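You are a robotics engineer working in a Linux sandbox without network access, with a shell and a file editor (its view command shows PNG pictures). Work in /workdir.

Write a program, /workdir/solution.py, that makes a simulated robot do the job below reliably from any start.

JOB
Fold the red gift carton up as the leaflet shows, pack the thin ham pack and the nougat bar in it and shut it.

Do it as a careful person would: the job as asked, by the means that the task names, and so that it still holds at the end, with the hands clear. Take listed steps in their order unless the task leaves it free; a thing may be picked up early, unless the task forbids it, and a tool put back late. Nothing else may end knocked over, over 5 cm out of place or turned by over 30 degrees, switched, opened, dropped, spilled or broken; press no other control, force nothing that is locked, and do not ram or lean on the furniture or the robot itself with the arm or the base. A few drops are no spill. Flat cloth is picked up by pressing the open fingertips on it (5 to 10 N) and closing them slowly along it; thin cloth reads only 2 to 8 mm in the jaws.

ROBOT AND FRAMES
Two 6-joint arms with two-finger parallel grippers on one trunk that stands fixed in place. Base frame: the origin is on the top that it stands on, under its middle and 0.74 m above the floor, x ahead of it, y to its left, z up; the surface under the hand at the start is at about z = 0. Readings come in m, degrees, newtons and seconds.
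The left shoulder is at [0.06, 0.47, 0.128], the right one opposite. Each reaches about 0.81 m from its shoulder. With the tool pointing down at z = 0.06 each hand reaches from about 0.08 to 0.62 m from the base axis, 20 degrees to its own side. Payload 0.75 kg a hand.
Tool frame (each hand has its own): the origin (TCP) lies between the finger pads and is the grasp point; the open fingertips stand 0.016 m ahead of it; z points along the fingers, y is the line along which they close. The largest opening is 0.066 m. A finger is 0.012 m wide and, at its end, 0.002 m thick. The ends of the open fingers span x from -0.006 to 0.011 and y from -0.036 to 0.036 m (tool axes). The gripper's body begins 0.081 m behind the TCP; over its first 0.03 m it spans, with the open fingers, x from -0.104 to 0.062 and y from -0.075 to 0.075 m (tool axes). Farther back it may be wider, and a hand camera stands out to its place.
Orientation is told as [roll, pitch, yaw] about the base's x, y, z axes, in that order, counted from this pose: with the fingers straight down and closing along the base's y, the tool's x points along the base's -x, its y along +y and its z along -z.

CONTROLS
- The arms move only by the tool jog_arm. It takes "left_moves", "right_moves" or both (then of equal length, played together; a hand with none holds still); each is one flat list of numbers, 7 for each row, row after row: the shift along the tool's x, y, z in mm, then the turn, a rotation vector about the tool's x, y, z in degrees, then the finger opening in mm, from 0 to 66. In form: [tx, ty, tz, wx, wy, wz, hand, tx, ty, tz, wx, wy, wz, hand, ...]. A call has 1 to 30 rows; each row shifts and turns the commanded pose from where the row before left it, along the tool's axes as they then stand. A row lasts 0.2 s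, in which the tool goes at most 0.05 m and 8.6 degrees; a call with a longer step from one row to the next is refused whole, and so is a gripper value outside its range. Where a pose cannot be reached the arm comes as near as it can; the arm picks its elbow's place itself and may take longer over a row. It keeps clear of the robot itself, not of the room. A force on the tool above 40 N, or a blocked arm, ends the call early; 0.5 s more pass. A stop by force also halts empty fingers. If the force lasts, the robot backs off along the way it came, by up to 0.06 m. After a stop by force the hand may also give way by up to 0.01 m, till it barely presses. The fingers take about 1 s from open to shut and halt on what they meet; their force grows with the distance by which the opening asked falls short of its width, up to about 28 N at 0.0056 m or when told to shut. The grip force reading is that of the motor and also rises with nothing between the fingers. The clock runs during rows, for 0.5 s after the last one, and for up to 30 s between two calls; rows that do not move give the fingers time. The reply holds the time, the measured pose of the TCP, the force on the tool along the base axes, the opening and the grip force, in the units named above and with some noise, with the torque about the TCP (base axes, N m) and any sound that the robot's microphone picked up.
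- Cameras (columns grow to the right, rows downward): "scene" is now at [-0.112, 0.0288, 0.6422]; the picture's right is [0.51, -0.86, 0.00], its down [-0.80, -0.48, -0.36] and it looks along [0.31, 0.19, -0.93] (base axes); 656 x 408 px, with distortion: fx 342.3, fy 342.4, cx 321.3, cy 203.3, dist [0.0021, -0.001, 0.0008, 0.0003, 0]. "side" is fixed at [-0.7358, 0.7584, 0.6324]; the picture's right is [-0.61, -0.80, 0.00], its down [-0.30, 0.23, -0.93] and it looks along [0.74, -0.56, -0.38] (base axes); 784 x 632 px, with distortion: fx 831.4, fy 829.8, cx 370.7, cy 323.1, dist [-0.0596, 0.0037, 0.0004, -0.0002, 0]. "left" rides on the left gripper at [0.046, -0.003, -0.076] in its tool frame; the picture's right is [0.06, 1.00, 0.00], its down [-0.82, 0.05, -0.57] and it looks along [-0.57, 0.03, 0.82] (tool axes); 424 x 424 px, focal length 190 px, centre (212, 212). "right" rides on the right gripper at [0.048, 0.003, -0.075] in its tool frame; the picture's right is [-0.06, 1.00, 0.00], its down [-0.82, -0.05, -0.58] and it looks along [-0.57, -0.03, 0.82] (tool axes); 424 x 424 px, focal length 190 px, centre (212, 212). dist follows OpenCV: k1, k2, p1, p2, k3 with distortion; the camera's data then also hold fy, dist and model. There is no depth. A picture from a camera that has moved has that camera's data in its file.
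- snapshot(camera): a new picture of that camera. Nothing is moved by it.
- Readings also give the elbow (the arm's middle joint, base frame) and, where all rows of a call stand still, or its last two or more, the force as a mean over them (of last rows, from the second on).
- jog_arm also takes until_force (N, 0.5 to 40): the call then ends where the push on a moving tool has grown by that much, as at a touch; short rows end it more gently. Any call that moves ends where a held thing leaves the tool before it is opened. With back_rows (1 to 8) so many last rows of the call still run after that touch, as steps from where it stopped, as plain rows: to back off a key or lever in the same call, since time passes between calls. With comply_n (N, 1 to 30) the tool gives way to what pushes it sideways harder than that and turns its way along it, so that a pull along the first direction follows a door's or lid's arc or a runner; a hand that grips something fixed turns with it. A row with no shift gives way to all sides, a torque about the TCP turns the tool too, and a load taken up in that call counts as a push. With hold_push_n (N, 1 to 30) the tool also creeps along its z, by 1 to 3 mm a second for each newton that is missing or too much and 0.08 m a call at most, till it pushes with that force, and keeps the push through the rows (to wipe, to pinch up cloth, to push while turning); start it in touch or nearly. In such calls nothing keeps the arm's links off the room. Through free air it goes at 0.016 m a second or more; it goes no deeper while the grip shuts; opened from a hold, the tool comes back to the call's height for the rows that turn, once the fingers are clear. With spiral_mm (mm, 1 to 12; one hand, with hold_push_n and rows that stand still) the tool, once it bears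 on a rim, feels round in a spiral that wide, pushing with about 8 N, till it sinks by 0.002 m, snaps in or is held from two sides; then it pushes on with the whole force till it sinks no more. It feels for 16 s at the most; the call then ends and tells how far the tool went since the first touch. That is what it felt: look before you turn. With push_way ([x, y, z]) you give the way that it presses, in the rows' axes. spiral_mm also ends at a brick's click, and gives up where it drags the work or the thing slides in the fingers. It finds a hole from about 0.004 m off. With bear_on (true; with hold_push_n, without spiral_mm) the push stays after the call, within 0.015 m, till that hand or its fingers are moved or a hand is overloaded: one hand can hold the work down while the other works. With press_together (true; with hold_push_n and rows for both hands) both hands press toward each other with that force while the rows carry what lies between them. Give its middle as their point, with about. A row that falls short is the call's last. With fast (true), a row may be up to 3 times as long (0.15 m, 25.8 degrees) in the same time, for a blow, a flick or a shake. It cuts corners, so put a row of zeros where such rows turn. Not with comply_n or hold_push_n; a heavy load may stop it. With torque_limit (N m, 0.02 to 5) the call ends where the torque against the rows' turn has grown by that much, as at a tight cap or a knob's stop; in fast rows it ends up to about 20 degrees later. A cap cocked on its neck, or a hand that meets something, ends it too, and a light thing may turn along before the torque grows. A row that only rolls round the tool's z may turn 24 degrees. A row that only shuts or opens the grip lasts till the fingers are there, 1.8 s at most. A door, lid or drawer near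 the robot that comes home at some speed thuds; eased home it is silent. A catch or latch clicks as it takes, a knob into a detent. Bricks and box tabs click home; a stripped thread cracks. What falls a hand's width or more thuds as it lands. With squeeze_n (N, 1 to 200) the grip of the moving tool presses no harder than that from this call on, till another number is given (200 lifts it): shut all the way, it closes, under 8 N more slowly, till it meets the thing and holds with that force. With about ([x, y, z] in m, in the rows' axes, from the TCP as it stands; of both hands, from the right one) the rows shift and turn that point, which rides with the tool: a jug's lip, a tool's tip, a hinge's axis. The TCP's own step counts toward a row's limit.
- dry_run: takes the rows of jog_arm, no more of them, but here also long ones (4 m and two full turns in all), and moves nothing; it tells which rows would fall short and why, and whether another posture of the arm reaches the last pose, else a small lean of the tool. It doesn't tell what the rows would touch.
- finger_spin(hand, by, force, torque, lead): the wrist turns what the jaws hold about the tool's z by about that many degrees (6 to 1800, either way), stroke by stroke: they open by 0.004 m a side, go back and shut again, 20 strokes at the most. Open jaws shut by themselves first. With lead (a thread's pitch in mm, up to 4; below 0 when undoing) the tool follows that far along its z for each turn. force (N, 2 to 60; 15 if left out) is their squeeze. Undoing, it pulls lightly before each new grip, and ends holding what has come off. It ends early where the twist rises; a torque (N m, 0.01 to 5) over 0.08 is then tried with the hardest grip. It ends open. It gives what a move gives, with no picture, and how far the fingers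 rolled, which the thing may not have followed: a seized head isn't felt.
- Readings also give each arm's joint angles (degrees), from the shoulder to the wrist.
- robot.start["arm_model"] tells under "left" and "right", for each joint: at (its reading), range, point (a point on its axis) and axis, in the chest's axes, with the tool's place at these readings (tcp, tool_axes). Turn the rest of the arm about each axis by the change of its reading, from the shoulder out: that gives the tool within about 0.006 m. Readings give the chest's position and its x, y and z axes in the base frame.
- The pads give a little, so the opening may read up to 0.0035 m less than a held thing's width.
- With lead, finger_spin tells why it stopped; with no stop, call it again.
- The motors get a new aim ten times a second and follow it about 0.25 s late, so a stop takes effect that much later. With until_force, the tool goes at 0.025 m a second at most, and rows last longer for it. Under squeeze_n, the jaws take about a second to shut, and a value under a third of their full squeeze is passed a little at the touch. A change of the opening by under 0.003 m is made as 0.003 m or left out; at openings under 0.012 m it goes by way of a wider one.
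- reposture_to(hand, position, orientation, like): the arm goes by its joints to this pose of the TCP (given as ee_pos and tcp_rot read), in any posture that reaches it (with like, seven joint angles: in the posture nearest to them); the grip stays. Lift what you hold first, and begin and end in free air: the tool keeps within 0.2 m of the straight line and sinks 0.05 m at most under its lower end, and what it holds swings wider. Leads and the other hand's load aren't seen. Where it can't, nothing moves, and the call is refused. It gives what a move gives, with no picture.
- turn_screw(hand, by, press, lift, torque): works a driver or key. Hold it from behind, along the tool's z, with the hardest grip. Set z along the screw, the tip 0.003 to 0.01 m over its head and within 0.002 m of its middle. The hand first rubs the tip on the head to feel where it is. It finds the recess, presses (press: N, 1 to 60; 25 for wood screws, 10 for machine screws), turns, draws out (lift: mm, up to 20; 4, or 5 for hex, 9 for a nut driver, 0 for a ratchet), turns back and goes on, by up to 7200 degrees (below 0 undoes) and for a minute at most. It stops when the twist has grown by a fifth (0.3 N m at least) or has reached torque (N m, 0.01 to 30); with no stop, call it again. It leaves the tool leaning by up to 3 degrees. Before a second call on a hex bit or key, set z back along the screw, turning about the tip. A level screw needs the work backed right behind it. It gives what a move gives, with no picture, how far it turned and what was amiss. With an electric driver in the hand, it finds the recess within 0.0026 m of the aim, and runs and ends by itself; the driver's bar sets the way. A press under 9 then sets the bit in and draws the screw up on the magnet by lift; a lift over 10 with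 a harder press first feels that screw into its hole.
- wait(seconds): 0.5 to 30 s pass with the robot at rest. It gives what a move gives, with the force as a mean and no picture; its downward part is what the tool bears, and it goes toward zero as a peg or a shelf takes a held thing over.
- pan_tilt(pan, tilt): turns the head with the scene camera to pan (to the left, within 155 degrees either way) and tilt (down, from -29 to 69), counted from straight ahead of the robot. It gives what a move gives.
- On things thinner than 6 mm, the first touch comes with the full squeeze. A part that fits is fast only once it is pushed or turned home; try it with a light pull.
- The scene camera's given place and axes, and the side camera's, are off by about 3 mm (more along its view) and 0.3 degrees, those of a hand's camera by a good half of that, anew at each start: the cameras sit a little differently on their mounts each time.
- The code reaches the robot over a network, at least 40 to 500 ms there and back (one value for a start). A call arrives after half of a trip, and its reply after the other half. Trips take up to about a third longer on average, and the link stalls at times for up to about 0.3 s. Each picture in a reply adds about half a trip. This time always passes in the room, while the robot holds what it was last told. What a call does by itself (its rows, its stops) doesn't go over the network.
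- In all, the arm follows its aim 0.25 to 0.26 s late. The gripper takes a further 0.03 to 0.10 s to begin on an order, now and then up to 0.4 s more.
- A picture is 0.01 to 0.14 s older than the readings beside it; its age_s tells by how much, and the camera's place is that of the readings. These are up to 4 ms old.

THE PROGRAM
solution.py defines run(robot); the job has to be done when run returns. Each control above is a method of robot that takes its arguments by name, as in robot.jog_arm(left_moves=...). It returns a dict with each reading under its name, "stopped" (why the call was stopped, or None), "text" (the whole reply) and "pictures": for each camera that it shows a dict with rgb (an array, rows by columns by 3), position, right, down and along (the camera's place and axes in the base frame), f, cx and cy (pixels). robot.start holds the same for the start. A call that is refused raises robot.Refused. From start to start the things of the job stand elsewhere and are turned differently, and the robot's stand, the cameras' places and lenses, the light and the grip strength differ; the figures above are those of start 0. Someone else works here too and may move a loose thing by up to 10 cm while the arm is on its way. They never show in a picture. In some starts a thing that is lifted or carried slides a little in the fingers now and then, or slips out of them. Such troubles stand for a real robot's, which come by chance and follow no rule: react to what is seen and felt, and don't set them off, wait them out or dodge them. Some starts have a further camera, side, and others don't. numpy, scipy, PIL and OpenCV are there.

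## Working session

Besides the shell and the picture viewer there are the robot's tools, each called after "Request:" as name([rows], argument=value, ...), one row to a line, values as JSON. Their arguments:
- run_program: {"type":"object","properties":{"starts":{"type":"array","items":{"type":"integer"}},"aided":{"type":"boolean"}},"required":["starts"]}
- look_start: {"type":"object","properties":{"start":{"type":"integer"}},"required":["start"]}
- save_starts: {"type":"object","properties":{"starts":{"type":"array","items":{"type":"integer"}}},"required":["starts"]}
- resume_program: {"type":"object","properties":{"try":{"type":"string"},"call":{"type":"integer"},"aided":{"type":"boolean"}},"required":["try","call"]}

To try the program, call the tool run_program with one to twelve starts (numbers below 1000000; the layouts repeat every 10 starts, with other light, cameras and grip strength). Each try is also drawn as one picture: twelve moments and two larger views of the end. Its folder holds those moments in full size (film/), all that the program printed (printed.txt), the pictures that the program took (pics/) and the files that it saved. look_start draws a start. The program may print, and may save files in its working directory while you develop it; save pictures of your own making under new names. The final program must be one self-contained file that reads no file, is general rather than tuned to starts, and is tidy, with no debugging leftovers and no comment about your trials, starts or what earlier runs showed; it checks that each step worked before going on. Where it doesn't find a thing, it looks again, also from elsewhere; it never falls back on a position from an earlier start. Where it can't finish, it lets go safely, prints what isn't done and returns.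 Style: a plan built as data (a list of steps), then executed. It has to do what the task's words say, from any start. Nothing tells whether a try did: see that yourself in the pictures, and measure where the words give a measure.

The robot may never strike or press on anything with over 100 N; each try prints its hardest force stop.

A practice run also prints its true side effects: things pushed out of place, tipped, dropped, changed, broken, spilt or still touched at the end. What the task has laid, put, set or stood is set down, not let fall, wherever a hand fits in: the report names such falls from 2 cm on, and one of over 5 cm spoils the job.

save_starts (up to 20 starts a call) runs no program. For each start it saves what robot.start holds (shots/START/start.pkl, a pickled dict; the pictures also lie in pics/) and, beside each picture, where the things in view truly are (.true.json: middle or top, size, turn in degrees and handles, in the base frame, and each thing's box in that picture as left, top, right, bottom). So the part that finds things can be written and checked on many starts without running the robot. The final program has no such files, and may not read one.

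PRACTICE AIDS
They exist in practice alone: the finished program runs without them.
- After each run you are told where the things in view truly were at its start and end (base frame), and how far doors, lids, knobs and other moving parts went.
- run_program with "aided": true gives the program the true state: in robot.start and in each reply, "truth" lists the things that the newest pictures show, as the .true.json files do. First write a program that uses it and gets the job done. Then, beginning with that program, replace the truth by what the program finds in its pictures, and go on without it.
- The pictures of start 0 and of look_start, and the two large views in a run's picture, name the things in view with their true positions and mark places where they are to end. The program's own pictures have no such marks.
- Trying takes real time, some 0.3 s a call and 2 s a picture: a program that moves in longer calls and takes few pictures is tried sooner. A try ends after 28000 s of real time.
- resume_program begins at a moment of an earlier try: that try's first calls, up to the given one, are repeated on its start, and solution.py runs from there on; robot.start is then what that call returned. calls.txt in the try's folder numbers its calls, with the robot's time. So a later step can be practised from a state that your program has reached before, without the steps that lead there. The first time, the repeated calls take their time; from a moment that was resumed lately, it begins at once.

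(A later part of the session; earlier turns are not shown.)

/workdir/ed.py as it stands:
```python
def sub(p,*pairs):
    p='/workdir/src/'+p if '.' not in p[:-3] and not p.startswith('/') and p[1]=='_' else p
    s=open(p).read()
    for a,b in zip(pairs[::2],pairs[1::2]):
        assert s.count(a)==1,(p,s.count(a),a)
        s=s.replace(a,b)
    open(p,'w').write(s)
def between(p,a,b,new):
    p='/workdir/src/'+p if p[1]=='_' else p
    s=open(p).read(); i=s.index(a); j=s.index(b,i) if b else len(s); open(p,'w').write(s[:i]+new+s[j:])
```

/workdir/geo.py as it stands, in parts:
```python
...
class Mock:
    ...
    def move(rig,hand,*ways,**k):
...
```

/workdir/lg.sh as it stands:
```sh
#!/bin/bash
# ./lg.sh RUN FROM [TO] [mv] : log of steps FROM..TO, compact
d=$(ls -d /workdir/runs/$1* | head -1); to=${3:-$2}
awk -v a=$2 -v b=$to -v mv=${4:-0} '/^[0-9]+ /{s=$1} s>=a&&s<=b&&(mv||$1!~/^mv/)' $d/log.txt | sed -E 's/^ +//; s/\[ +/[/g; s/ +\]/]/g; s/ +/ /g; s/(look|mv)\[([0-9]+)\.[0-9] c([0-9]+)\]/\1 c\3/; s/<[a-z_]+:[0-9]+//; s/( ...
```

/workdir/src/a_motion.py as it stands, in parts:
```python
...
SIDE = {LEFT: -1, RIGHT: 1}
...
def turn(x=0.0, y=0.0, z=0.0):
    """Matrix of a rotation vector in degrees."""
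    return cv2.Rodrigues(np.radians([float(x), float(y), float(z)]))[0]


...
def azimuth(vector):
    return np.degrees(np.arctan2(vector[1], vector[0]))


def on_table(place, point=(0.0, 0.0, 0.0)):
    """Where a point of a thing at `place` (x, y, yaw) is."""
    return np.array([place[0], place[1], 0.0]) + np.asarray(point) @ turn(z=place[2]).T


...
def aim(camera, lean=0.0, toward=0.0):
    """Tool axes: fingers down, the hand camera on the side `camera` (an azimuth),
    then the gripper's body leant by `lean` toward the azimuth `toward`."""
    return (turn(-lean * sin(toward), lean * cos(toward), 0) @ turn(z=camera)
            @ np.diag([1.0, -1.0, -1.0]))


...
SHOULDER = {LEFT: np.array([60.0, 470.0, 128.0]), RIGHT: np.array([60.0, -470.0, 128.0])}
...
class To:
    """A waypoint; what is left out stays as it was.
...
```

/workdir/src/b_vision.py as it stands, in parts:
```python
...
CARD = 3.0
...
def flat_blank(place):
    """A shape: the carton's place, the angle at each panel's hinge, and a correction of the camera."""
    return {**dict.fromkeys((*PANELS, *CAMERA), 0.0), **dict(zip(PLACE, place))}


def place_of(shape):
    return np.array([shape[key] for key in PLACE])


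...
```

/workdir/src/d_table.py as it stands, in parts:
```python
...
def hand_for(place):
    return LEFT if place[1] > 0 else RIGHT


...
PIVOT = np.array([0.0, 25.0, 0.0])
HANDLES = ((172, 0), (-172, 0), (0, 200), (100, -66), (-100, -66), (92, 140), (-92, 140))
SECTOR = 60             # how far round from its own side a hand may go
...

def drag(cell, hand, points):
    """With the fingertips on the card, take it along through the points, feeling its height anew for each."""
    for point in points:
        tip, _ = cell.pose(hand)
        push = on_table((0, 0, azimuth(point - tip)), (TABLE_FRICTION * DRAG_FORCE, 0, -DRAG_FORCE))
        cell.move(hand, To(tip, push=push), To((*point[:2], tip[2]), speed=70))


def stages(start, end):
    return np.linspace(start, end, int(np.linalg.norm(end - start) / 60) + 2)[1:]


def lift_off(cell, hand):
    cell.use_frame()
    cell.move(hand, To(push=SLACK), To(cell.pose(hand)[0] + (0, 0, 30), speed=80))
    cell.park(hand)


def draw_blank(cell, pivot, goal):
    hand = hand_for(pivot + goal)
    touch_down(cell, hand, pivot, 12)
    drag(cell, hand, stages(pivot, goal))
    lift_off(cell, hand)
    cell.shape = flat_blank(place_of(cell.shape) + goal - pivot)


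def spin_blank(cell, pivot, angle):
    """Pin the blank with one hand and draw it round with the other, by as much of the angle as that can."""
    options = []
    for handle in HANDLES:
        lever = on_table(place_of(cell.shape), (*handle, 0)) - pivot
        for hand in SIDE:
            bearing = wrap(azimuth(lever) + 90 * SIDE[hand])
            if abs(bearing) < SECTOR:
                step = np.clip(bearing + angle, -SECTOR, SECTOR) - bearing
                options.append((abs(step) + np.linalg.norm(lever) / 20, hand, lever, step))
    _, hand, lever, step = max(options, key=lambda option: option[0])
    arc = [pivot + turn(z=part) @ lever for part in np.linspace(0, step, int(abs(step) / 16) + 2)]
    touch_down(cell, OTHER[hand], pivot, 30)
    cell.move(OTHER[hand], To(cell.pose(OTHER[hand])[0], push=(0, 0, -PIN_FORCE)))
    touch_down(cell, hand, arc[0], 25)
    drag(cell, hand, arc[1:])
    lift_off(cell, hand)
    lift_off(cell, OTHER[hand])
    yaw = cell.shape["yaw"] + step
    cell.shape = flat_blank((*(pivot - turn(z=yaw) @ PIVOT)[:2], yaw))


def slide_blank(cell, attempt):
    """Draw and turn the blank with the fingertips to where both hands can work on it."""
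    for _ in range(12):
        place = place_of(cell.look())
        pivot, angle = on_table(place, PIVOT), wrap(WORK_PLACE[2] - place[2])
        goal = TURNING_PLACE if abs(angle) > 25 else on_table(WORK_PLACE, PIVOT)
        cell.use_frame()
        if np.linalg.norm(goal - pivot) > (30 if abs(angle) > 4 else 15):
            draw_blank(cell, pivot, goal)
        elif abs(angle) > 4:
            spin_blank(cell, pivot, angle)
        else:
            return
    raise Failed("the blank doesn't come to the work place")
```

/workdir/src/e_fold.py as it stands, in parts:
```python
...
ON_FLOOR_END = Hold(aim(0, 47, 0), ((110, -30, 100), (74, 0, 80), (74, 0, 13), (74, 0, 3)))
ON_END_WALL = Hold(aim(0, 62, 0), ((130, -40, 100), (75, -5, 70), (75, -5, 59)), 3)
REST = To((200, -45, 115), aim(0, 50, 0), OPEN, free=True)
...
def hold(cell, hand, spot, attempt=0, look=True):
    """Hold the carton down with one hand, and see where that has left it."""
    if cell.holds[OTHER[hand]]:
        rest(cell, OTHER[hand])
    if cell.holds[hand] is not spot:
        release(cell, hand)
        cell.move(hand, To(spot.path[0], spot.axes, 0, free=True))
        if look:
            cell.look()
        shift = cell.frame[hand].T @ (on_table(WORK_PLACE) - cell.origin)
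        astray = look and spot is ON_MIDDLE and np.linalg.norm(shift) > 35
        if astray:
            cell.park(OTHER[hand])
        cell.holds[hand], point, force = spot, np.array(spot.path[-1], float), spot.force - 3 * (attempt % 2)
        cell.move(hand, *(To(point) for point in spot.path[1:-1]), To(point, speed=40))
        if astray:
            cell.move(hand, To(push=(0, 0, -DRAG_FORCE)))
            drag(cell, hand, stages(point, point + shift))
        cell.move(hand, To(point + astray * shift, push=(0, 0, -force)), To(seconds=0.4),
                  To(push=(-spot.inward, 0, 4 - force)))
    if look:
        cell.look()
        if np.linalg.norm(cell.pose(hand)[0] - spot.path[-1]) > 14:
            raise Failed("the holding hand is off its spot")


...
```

```bash
cd /workdir && grep -h -B3 "passed its limit" runs/050_start9/log.txt runs/050_start4/log.txt | sed -E 's/ +/ /g' | cut -c1-150; ./lg.sh 050_start4 12 17 | grep "^[0-9]\|moved\|^Att\|!!\|check_fold" | cut -c1-150 | head -32; ./lg.sh 050_start3 2 2 | cut -c1-120 | head -8
```

```text
 mv[292.0 c104] drag:960<spin_blank:996 r to[ 377. -161. 5.] e[-4.4 5.3 -0.2] F[-8. -1. 10.] w0.0 
 mv[293.8 c105] drag:960<spin_blank:996 r to[ 418. -143. 5.] e[-3.8 3.4 -0.4] F[-8. -2. 10.] w0.0 
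 mv[295.6 c106] drag:960<spin_blank:996 r to[ 454. -116. 5.] e[-1.7 -4.4 -2.8] F[-13. -11. 17.] w0.0 
 !! 297.2 jog_arm drag:960<spin_blank:996 stopped in row 4 (right hand): the force on the tool passed its limit at 40 N (the readings are from after t
Attempt 1 to slide the blank between the arms failed: a move ended early (stopped in row 4 (right hand): the force on the tool passed its limit at 40 
--
 mv[1263.3 c470] close_end:1232 l to[45. 0. 58.] e[-2.6 0.5 0.3] F[-5. 2. 0.] w0.0 |H e[ 2. -3. -0.] F15
 mv[1267.3 c471] close_end:1234 l to[73. 2. 51.] e[-2.6 -0.4 15.5] F[ 9. -4. 16.] w62.3 |H e[ 2. -3. -0.] F16
 mv[1268.7 c472] close_end:1237 l to[66. 1. 45.] e[-10.6 1. 23.5] F[14. -5. 22.] w48.8 |H e[ 2. -3. -0.] F17
 !! 1270.9 jog_arm close_end:1238 stopped in row 8 (left hand): the force on the tool passed its limit at 40 N (the readings are from after the stop);
Attempt 1 to close the left end failed: a move ended early (stopped in row 8 (left hand): the force on the tool passed its limit at 40 N (the readings
12 close the right end [1085.7 c399 cpu34]
look c402 hold:1066 err[-3 4.7 0.6] n258/0.95 ~B:79 ~lid:7 moved[2 -0.3 0]
!! 1136.6 jog_arm close_end:1245 heard: click 
look c420 check_fold:1085 err[-3.2 4.8 0.4] n174/0.92 ~B:89 ~lid:7 ~Ro:89 F=88 B=88 lid=8 Ro=90 Rt=81 Ri=98
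13 lean the lid back [1140.6 c420 cpu35]
look c435 check_fold:1085 err[-2.8 5.2 1] n211/0.98 ~B:89 ~lid:-11 lid=-11 tuck=-4 moved[1.7 -2.3 -1]
look c437 check_fold:1085 err[-2.8 5.1 1] n213/0.99 ~B:89 ~lid:-11 ~tuck:0 
14 fold the left back ear in [1181.8 c437 cpu36]
look c445 check_fold:1085 err[-3.5 4.9 1] n227/0.99 ~B:89 ~lid:-10 ~Lbe:89 Lbe=89
15 fold the left front ear in [1201.0 c445 cpu37]
look c453 check_fold:1085 err[-3.3 4.4 0.9] n214/0.99 ~B:89 ~lid:-10 ~Lfe:89 Lfe=91
16 lift the left end flap [1220.2 c453 cpu37]
look c461 check_fold:1085 err[-2.3 4.4 0.9] n212/0.98 ~B:89 ~lid:-10 ~Lt:23 Lt=10 Li=24 moved[2 -0.3 0]
17 close the left end [1239.8 c461 cpu38]
look c467 hold:1078 err[-0 7.1 -1.2] n212/0.85 ~B:89 ~lid:-11 tuck=-1 Rt=95 Ri=85 moved[5.8 -1.8 1] tilt=3
!! 1270.9 jog_arm close_end:1238 stopped in row 8 (left hand): the force on the tool passed its limit at 40 N (the readings are from after the stop)
Attempt 1 to close the left end failed: a move ended early (stopped in row 8 (left hand): the force on the tool passed its limit at 40 N (the readings
look c483 hold:1066 err[-2.5 5.4 1] n175/0.84 ~B:91 ~lid:-11 F=90 B=90 Lfe=87 Lbe=87 Lo=63 Lt=15 Li=51 Rt=93 moved[10.6 -3.7 0]
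look c486 hold:1078 err[-2.6 4.9 0.6] n167/0.82 ~B:90 ~lid:-11 Rt=95 moved[2 -0.3 1]
Attempt 2 to close the left end failed: the left hand cannot reach [281 44 64].
look c495 hold:1078 err[-2.5 4.9 0.9] n171/0.84 ~B:90 ~lid:-11 moved[2 -0.3 0]
Attempt 3 to close the left end failed: the left hand cannot reach [281 42 64].
look c504 hold:1078 err[-2.3 5.7 0.3] n171/0.83 ~B:90 ~lid:-10 moved[1.8 -1.3 1]
Attempt 4 to close the left end failed: the left hand cannot reach [280 39 64].
2 put the nougat bar aside [80.7 c29 cpu5]
look c30 put_aside:914 err[3.8 -1.8 -0] n300/0.97 
find[c31] locate:837 nougat bar r520 0.86 at[95.5 -100.9 170] err[2.6 -1.9 -6]
find[c34] look_down_at:866 nougat bar r60 0.81 at[94.8 -104.8 170] err[3 2.1 -6]
find[c34] look_down_at:867 nougat bar r8 0.88 at[93.9 -103.8 174] err[4 1 -2]
find[c38] look_down_at:866 nougat bar r60 0.41 at[129.9 -135.8 -180] err[12.1 -0.6 3]
find[c38] look_down_at:867 nougat bar r8 0.34 at[129.9 -135.8 176] err[12.1 -0.6 -1]
Attempt 1 to put the nougat bar aside failed: the nougat bar isn't where it was.
```

```bash
cd /workdir && python - <<'E'
from ed import *
between('d_table.py','HANDLES =','def drag(','''HANDLES = (((172, 0), (-172, 0)), ((0, 205), (0, -70)), ((100, -68), (-92, 145)), ((-100, -68), (92, 145)))
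SECTOR = 60             # how far round from its own side a hand may go
DRAG_FORCE, TABLE_FRICTION = 7, 0.45
SLIP = 1.1              # the fingertips go farther than the card


def touch_down(cell, hand, point):
    """Set the shut fingertips on the flat blank."""
    home = azimuth(SHOULDER[hand] - point)
    cell.move(hand, To((*point[:2], 45), aim(home, 15, home), 0, free=True), To((*point[:2], 13)),
              To((*point[:2], CARD + 1.5), speed=40), To(push=(0, 0, -DRAG_FORCE), seconds=0.4))


''')
between('d_table.py','def draw_blank','def slide_blank','''def draw_blank(cell, pivot, goal):
    hand = hand_for(pivot + goal)
    touch_down(cell, hand, pivot)
    drag(cell, hand, stages(pivot, pivot + SLIP * (goal - pivot)))
    lift_off(cell, hand)
    cell.shape = flat_blank(place_of(cell.shape) + goal - pivot)


def turn_blank(cell, pivot, goal, angle):
    """With a hand on either side, walk the blank round by as much of the angle as the arms can."""
    options = []
    for pair in HANDLES:
        levers = sorted((on_table(place_of(cell.shape), (*handle, 0)) - pivot for handle in pair), key=lambda v: -v[1])
        bearing = azimuth(levers[0] - levers[1]) - 90
        if abs(bearing) < SECTOR:
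            step = np.clip(bearing + SLIP * angle, -SECTOR, SECTOR) - bearing
            options.append((abs(step) + np.linalg.norm(levers[0] - levers[1]) / 40, levers, step))
    _, levers, step = max(options, key=lambda option: option[0])
    for hand, lever in zip(SIDE, levers):
        touch_down(cell, hand, pivot + lever)
    for share in np.linspace(0, 1, int(abs(step) / 14) + 2)[1:]:
        for hand, lever in zip(SIDE, levers):
            drag(cell, hand, [pivot + share * (goal - pivot) + turn(z=share * step) @ lever])
    for hand in SIDE:
        lift_off(cell, hand)
    yaw = cell.shape["yaw"] + step / SLIP
    cell.shape = flat_blank((*(goal - turn(z=yaw) @ PIVOT)[:2], yaw))


''')
sub('d_table.py','''(30 if abs(angle) > 4 else 15):''','''(40 if abs(angle) > 3 else 12):''','''        elif abs(angle) > 4:
            spin_blank(cell, pivot, angle)''','''        elif abs(angle) > 3:
            turn_blank(cell, pivot, goal, angle)''')
sub('e_fold.py','''push=(0, 0, -force)), To(seconds=0.4),''','''push=(-spot.inward, 0, -force)), To(seconds=0.4),''','(75, -5, 59)), 3)','(75, -5, 59)), 7)')
E
sed -n '140,$p' geo.py
```

```text
        if out or verbose: print(f'  {len(shots)} {w} {hand[0]} n={n-1}{" free" if free else ""}',out,*([tr[-1][0].round().astype(int)] if verbose else []))
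        shots.append((P,W,ang,place))
    Rig.move=move
    cell.look()
    cell.anchor(); [cell.park(h) for h in SIDE]
    m.text='heard: click'; fails=[]
    for i,(name,action,args) in enumerate(PLAN):
        if first<=i<=last:
            t=m.t
            if clear: print(i,name)
            try: action(cell,0,*args)
            except Failed as e:
                import traceback; tb=traceback.extract_tb(e.__traceback__); fails.append((name,[f'{f.name}:{f.lineno}' for f in tb[1:3]],str(e)))
                if clear: print('   FAIL',fails[-1])
            if m.bad: fails.append((name,'cmd unreachable',m.bad[0])); m.bad=[]
    withdraw(cell)
    pickle.dump(shots,open('/workdir/v/shots.pkl','wb'))
    return fails,round(m.t),m.n,lim
if __name__=='__main__':
    a=[x for x in sys.argv[1:] if '=' not in x and not x[1:2].isalpha()]; kw=dict(x.split('=') for x in sys.argv[1:] if '=' in x)
    print(simulate(np.array(list(map(float,a))) if a else WORK_PLACE,int(kw.get('from',6)),int(kw.get('to',99)),'-q' not in sys.argv,'-v' in sys.argv))
```

```bash
cd /workdir; ls; wc -l src/*.py
```

```text
aid.py
cal1.py
cal2.py
crop.py
dev.sh
dv.py
ed.py
geo.py
keep
last.sh
lg.sh
lib.py
ln.sh
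log.txt
mk.sh
mont.py
old
pics
plot.py
res.py
runs
shots
show.py
sm.sh
solution.py
src
start0
v
w1.py
w2.py
w3.py
  342 src/a_motion.py
  298 src/b_vision.py
  165 src/c_cell.py
  211 src/d_table.py
  377 src/e_fold.py
   70 src/f_plan.py
 1463 total
```

```bash
cd /workdir; cat src/a_motion.py
```

```text
"""Fold the gift carton, pack the ham and the nougat in it, and shut it.

Lengths are in mm, angles in degrees and forces in N unless a name says otherwise.
The carton's frame has its origin under the middle of the floor panel, x along the
long walls, y toward the lid and z up.
"""
import re
from copy import copy
from dataclasses import dataclass, replace

import cv2
import numpy as np
from scipy.optimize import least_squares
from scipy.spatial.transform import Rotation

LEFT, RIGHT = "left", "right"
OTHER = {LEFT: RIGHT, RIGHT: LEFT}
SIDE = {LEFT: -1, RIGHT: 1}


class Failed(Exception):
    """A step could not be carried out."""


# ---------------------------------------------------------------- geometry

def turn(x=0.0, y=0.0, z=0.0):
    """Matrix of a rotation vector in degrees."""
    return cv2.Rodrigues(np.radians([float(x), float(y), float(z)]))[0]


def turn_vector(matrix):
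    return np.degrees(Rotation.from_matrix(matrix).as_rotvec())


def cos(angle):
    return np.cos(np.radians(angle))


def sin(angle):
    return np.sin(np.radians(angle))


def wrap(angle):
    return (angle + 180.0) % 360.0 - 180.0


def azimuth(vector):
    return np.degrees(np.arctan2(vector[1], vector[0]))


def on_table(place, point=(0.0, 0.0, 0.0)):
    """Where a point of a thing at `place` (x, y, yaw) is."""
    return np.array([place[0], place[1], 0.0]) + np.asarray(point) @ turn(z=place[2]).T


def apart(place, other):
    """The distance and the angle between two places."""
    return np.hypot(place[0] - other[0], place[1] - other[1]), abs(wrap(place[2] - other[2]))


def aim(camera, lean=0.0, toward=0.0):
    """Tool axes: fingers down, the hand camera on the side `camera` (an azimuth),
    then the gripper's body leant by `lean` toward the azimuth `toward`."""
    return (turn(-lean * sin(toward), lean * cos(toward), 0) @ turn(z=camera)
            @ np.diag([1.0, -1.0, -1.0]))


def tilt(camera, out, front):
    """Tool axes with the gripper's body leant outward and toward the front."""
    return aim(camera, np.hypot(out, front), azimuth((out, -front)))


def rolled(roll, out):
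    """Tool axes leant outward, the jaws' line then turned about the lid's hinge."""
    return turn(x=roll) @ aim(0, out, 0)


# ---------------------------------------------------------------- the arms

SHOULDER = {LEFT: np.array([60.0, 470.0, 128.0]), RIGHT: np.array([60.0, -470.0, 128.0])}
UPPER_ARM, FOREARM, HAND_LENGTH = np.array([60.0, 0.0, 300.0]), 300.0, 199.7
FLANGE = np.array([[0.0, 0.0, 1.0], [0.0, 1.0, 0.0], [-1.0, 0.0, 0.0]])
POINTING_DOWN = np.diag([-1.0, 1.0, -1.0])
FINGERTIP = np.array([3.0, 0.0, 16.0])
OPEN = 66.0
JOINT_SIGN = {LEFT: np.array([-1, 1, 1, -1, 1, -1]), RIGHT: np.ones(6)}
JOINT_LOW = np.array([-172.0, -101.0, 5.0, -172.0, 8.0, -172.0])
JOINT_HIGH = np.array([172.0, 67.0, 175.0, 172.0, 123.0, 172.0])
STIFFNESS = np.radians([108.0, 250.0, 255.0, 53.0, 104.0, 25.0])   # N m per degree
FRICTION_LAG = np.array([0.31, 0.08, 0.48, 0.19, 0.12, 0.32])
LAG_PER_LOAD = np.array([0.0, 0.147, 0.0, 0.0, 0.0, 0.0])


def chain(hand, q):
    """Fingertip, tool axes, joint axes and joint places for the joint angles q."""
    waist = turn(z=q[0])
    upper = waist @ turn(y=q[1])
    fore = upper @ turn(y=q[2] - 90)
    rolled = fore @ turn(x=q[3])
    bent = rolled @ turn(y=q[4])
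    axes = bent @ turn(x=q[5]) @ FLANGE
    shoulder = SHOULDER[hand]
    elbow = shoulder + upper @ UPPER_ARM
    wrist = elbow + fore[:, 0] * FOREARM
    tip = wrist + axes[:, 2] * HAND_LENGTH + axes @ FINGERTIP
    joint_axes = np.array([waist[:, 2], waist[:, 1], waist[:, 1], fore[:, 0], rolled[:, 1], bent[:, 0]])
    return tip, axes, joint_axes, np.array([shoulder, shoulder, elbow, wrist, wrist, wrist])


def forward(hand, q):
    return chain(hand, q)[:2]


def inverse(hand, tip, axes):
    """The joint angles for a pose, with the elbow up and the wrist bent down; None if out of range."""
    wrist = tip - axes @ FINGERTIP - axes[:, 2] * HAND_LENGTH - SHOULDER[hand]
    upper = np.linalg.norm(UPPER_ARM)
    crook = np.degrees(np.arctan2(UPPER_ARM[0], UPPER_ARM[2]))
    stretch = (wrist @ wrist - upper ** 2 - FOREARM ** 2) / (2 * upper * FOREARM)
    if abs(stretch) > 0.985:
        return None
    bend = np.degrees(np.arccos(stretch))
    q0 = azimuth(wrist)
    q1 = np.degrees(np.arctan2(np.hypot(*wrist[:2]), wrist[2])
                    - np.arctan2(FOREARM * sin(bend), upper + FOREARM * stretch)) - crook
    q2 = bend + crook
    m = (turn(z=q0) @ turn(y=q1 + q2 - 90)).T @ axes @ FLANGE.T
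    q = np.r_[q0, q1, q2, np.degrees([np.arctan2(m[1, 0], -m[2, 0]), np.arccos(np.clip(m[0, 0], -1, 1)),
                                      np.arctan2(m[0, 1], m[0, 2])])]
    return q if np.all(q > JOINT_LOW) and np.all(q < JOINT_HIGH) else None


def joint_loads(hand, q, push):
    """Joint torques (N m): from the arm's own weight, and from pushing with the fingertip."""
    tip, axes, joint_axes, places = chain(hand, q)
    shoulder, elbow, wrist = places[0], places[2], places[3]
    centres = np.array([(shoulder + elbow) / 2, (elbow + wrist) / 2, wrist + 0.15 * (elbow - wrist),
                        wrist + 40 * axes[:, 2], tip - axes @ [28, 0, 121]])
    weights = np.array([3.98, 2.84, 1.99, 1.42, 3.41])
    carried = np.arange(1, 6)[None, :] >= np.arange(6)[:, None]
    levers = np.cross(joint_axes[:, None], centres[None] - places[:, None]) / 1000
    return -(levers[..., 2] * carried) @ weights, np.cross(joint_axes, tip - places) @ push / 1000


@dataclass
class To:
    """A waypoint; what is left out stays as it was.

    With `jaw` (a direction) the point is that of the fingertip on that side, not the
    middle between the two. `push` is the force to bear on whatever is there. `free`
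    goes there by the joints instead of along a straight line.
    """
    point: object = None
    axes: object = None
    gap: float = None
    push: object = None
    jaw: object = None
    speed: float = 130.0
    seconds: float = 0.0
    free: bool = False


class Arm:
    """One arm: its calibration, its aim, and the rows that take it to a new aim."""

    def __init__(self, hand, reading):
        self.hand = hand
        self.offset = np.zeros(6)       # true joint angles less the read ones
        self.gap = min(OPEN, 1000 * reading[hand + "_gripper_width"])
        self.adopt(reading)

    def read_pose(self, reading):
        axes = Rotation.from_euler("xyz", reading[self.hand + "_tcp_rot"], degrees=True).as_matrix()
        axes = axes @ POINTING_DOWN
        return 1000 * np.array(reading[self.hand + "_ee_pos"]) + axes @ FINGERTIP, axes

    def read_joints(self, reading):
        coarse = np.delete(reading[self.hand + "_joint angles"], 2) * JOINT_SIGN[self.hand]
        fine = inverse(self.hand, *self.read_pose(reading))
        return coarse if fine is None or np.abs(fine - coarse).max() > 2 else fine

    def adopt(self, reading):
        """Take the measured pose as the aim, as the robot does after a stop."""
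        self.q = self.read_joints(reading) + self.offset
        self.sent = self.read_pose(reading)
        self.lag, self.push = np.zeros(6), np.zeros(3)

    def command(self, q, push):
        """The pose to ask for so that the soft arm comes to q and pushes as wanted."""
        weight, pushing = joint_loads(self.hand, q, push)
        lag = (FRICTION_LAG + LAG_PER_LOAD * np.abs(weight)) * self.lag
        return forward(self.hand, q - self.offset + lag + (pushing - weight) / STIFFNESS)

    def poses_to(self, tip, axes, gap, push, way):
        """The poses to ask for, one for each row, on the way to a new aim."""
        tip0, axes0 = forward(self.hand, self.q)
        q0, gap0, push0 = self.q, self.gap, self.push
        twist = turn_vector(axes0.T @ axes)
        goal = inverse(self.hand, tip, axes)
        if goal is None:
            raise Failed(f"the {self.hand} hand cannot reach {tip.round()}")
        if way.free:
            change = np.abs(goal - q0)
            count = max(change[:3].sum() / 4, change[1:].sum() / 9, np.linalg.norm(twist) / 6)
        else:
            count = np.linalg.norm(twist) / min(7, way.speed / 8)
        count = max(count, np.linalg.norm(tip - tip0) / (0.2 * way.speed),
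                    np.linalg.norm(push - push0) / 7, way.seconds / 0.2, 1)
        count = int(np.ceil(count - 1e-6))
        poses = []
        for share in np.arange(1, count + 1) / count:
            if way.free:
                q = q0 + share * (goal - q0)
            else:
                q = inverse(self.hand, tip0 + share * (tip - tip0), axes0 @ turn(*(share * twist)))
                if q is None or np.abs(q - self.q).max() > 40:
                    raise Failed(f"the {self.hand} hand has no straight way to {tip.round()}")
            self.lag = np.clip(self.lag + (q - self.q) / 0.08, -1, 1)
            self.q, self.gap, self.push = q, gap0 + share * (gap - gap0), push0 + share * (push - push0)
            poses.append((*self.command(q, self.push), self.gap))
        return poses

    def row_toward(self, tip, axes, gap):
        """One row from the last pose sent toward this one, and whether it gets there."""
        tip0, axes0 = self.sent
        centre0 = tip0 - axes0 @ FINGERTIP
        shift, twist = tip - axes @ FINGERTIP - centre0, turn_vector(axes0.T @ axes)
        count = int(max(np.linalg.norm(shift) / 49, np.linalg.norm(twist) / 8.5)) + 1
        axes = axes0 @ turn(*(twist / count))
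        self.sent = centre0 + shift / count + axes @ FINGERTIP, axes
        return [round(float(value), 4) for value in (*(axes0.T @ shift / count), *(twist / count), gap)], count == 1


class Rig:
    """Both arms, moved in a frame on the table.

    In the carton's frame the left hand's waypoints are mirrored, so that +x is each
    hand's own side and one set of figures serves both ends of the carton.
    """

    def __init__(self, robot):
        self.robot = robot
        self.reading, self.clicks = robot.start, 0
        self.arms = {hand: Arm(hand, robot.start) for hand in SIDE}
        self.use_frame()

    def use_frame(self, place=(0.0, 0.0, 0.0), mirrored=False):
        self.origin = on_table(place)
        self.frame = {hand: turn(z=place[2]) @ np.diag([SIDE[hand] if mirrored else 1, 1, 1]) for hand in SIDE}

    def to_base(self, hand, point, axes):
        frame = self.frame[hand]
        return self.origin + frame @ point, frame @ axes @ np.diag([1, round(np.linalg.det(frame)), 1])

    def to_frame(self, hand, point, axes):
        frame = self.frame[hand]
        return frame.T @ (point - self.origin), frame.T @ axes @ np.diag([1, round(np.linalg.det(frame)), 1])

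    def pose(self, hand):
        """The middle between the fingertips and the tool's axes, by the latest reading."""
        arm = self.arms[hand]
        return self.to_frame(hand, *forward(hand, arm.read_joints(self.reading) + arm.offset))

    def width(self, hand):
        return 1000 * self.reading[hand + "_gripper_width"]

    def plan(self, hand, ways):
        """An arm as it is after the waypoints, and the poses that take it through them."""
        arm, poses = copy(self.arms[hand]), []
        for way in ways:
            tip, axes = self.to_frame(hand, *forward(hand, arm.q))
            axes = axes if way.axes is None else way.axes
            gap = arm.gap if way.gap is None else way.gap
            push = arm.push if way.push is None else self.frame[hand] @ np.array(way.push, float)
            if way.point is not None:
                tip = np.array(way.point, float)
                if way.jaw is not None:
                    tip -= axes[:, 1] * np.sign(axes[:, 1] @ way.jaw) * gap / 2
            poses += arm.poses_to(*self.to_base(hand, tip, axes), gap, push, way)
        return arm, poses

    def can_move(self, hand, *ways):
        try:
            self.plan(hand, ways)
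        except Failed:
            return False
        return True

    def move(self, hand, *ways, carrying=False, **options):
        """Play the waypoints. Card that leaves the fingers is no reason to stop, unless `carrying`."""
        arm, poses = self.plan(hand, ways)
        self.arms[hand], done = arm, 0
        while done < len(poses):
            rows, aims = [], []
            while done < len(poses) and len(aims) < 30:
                row, arrived = arm.row_toward(*poses[done])
                rows += row
                aims.append(done)
                done += arrived
            self.note(self.robot.jog_arm(**{hand + "_moves": rows}, **options))
            trouble = self.reading["stopped"] or "".join(re.findall(r"out of reach", self.reading["text"]))
            row = re.search(r"row (\d+).*left the tool", trouble)
            if row and not carrying:
                done = aims[min(int(row[1]), len(aims)) - 1]
                self.send(OTHER[hand], *self.arms[OTHER[hand]].sent)
                self.send(hand, *poses[done][:2])
            elif trouble:
                self.anchor()
                raise Failed(f"a move ended early ({trouble.split(';')[0]})")

    def note(self, reading):
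        self.reading = reading
        self.clicks += len(re.findall(r"heard:.*click", reading["text"]))

    def pause(self, seconds):
        self.note(self.robot.wait(seconds=seconds))

    def send(self, hand, tip, axes):
        """Ask for a pose outright: a stop makes both arms forget the one that their rows count from."""
        self.note(self.robot.reposture_to(
            hand=hand, position=list((tip - axes @ FINGERTIP) / 1000),
            orientation=list(Rotation.from_matrix(axes @ POINTING_DOWN).as_euler("xyz", degrees=True)),
            like=list(self.reading[hand + "_joint angles"])))
        self.arms[hand].sent = tip, axes

    def anchor(self):
        """Have both hands stay where they are."""
        for arm in self.arms.values():
            arm.adopt(self.reading)
        for hand, arm in self.arms.items():
            self.send(hand, *arm.command(arm.q, arm.push))

    def has_room(self, hand, point, axes):
        """Whether the hand gets straight to a pose without meeting the robot's own body."""
        arm, q = self.arms[hand], inverse(hand, *self.to_base(hand, np.array(point, float), axes))
        if q is None:
            return False
        (tip0, axes0), (tip, axes) = arm.sent, arm.command(q, arm.push)
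        shift = axes0.T @ (tip - axes @ FINGERTIP - tip0) + FINGERTIP
        row = [float(value) for value in (*shift, *turn_vector(axes0.T @ axes), OPEN)]
        return "fall short" not in self.robot.dry_run(**{hand + "_moves": row})["text"]
```

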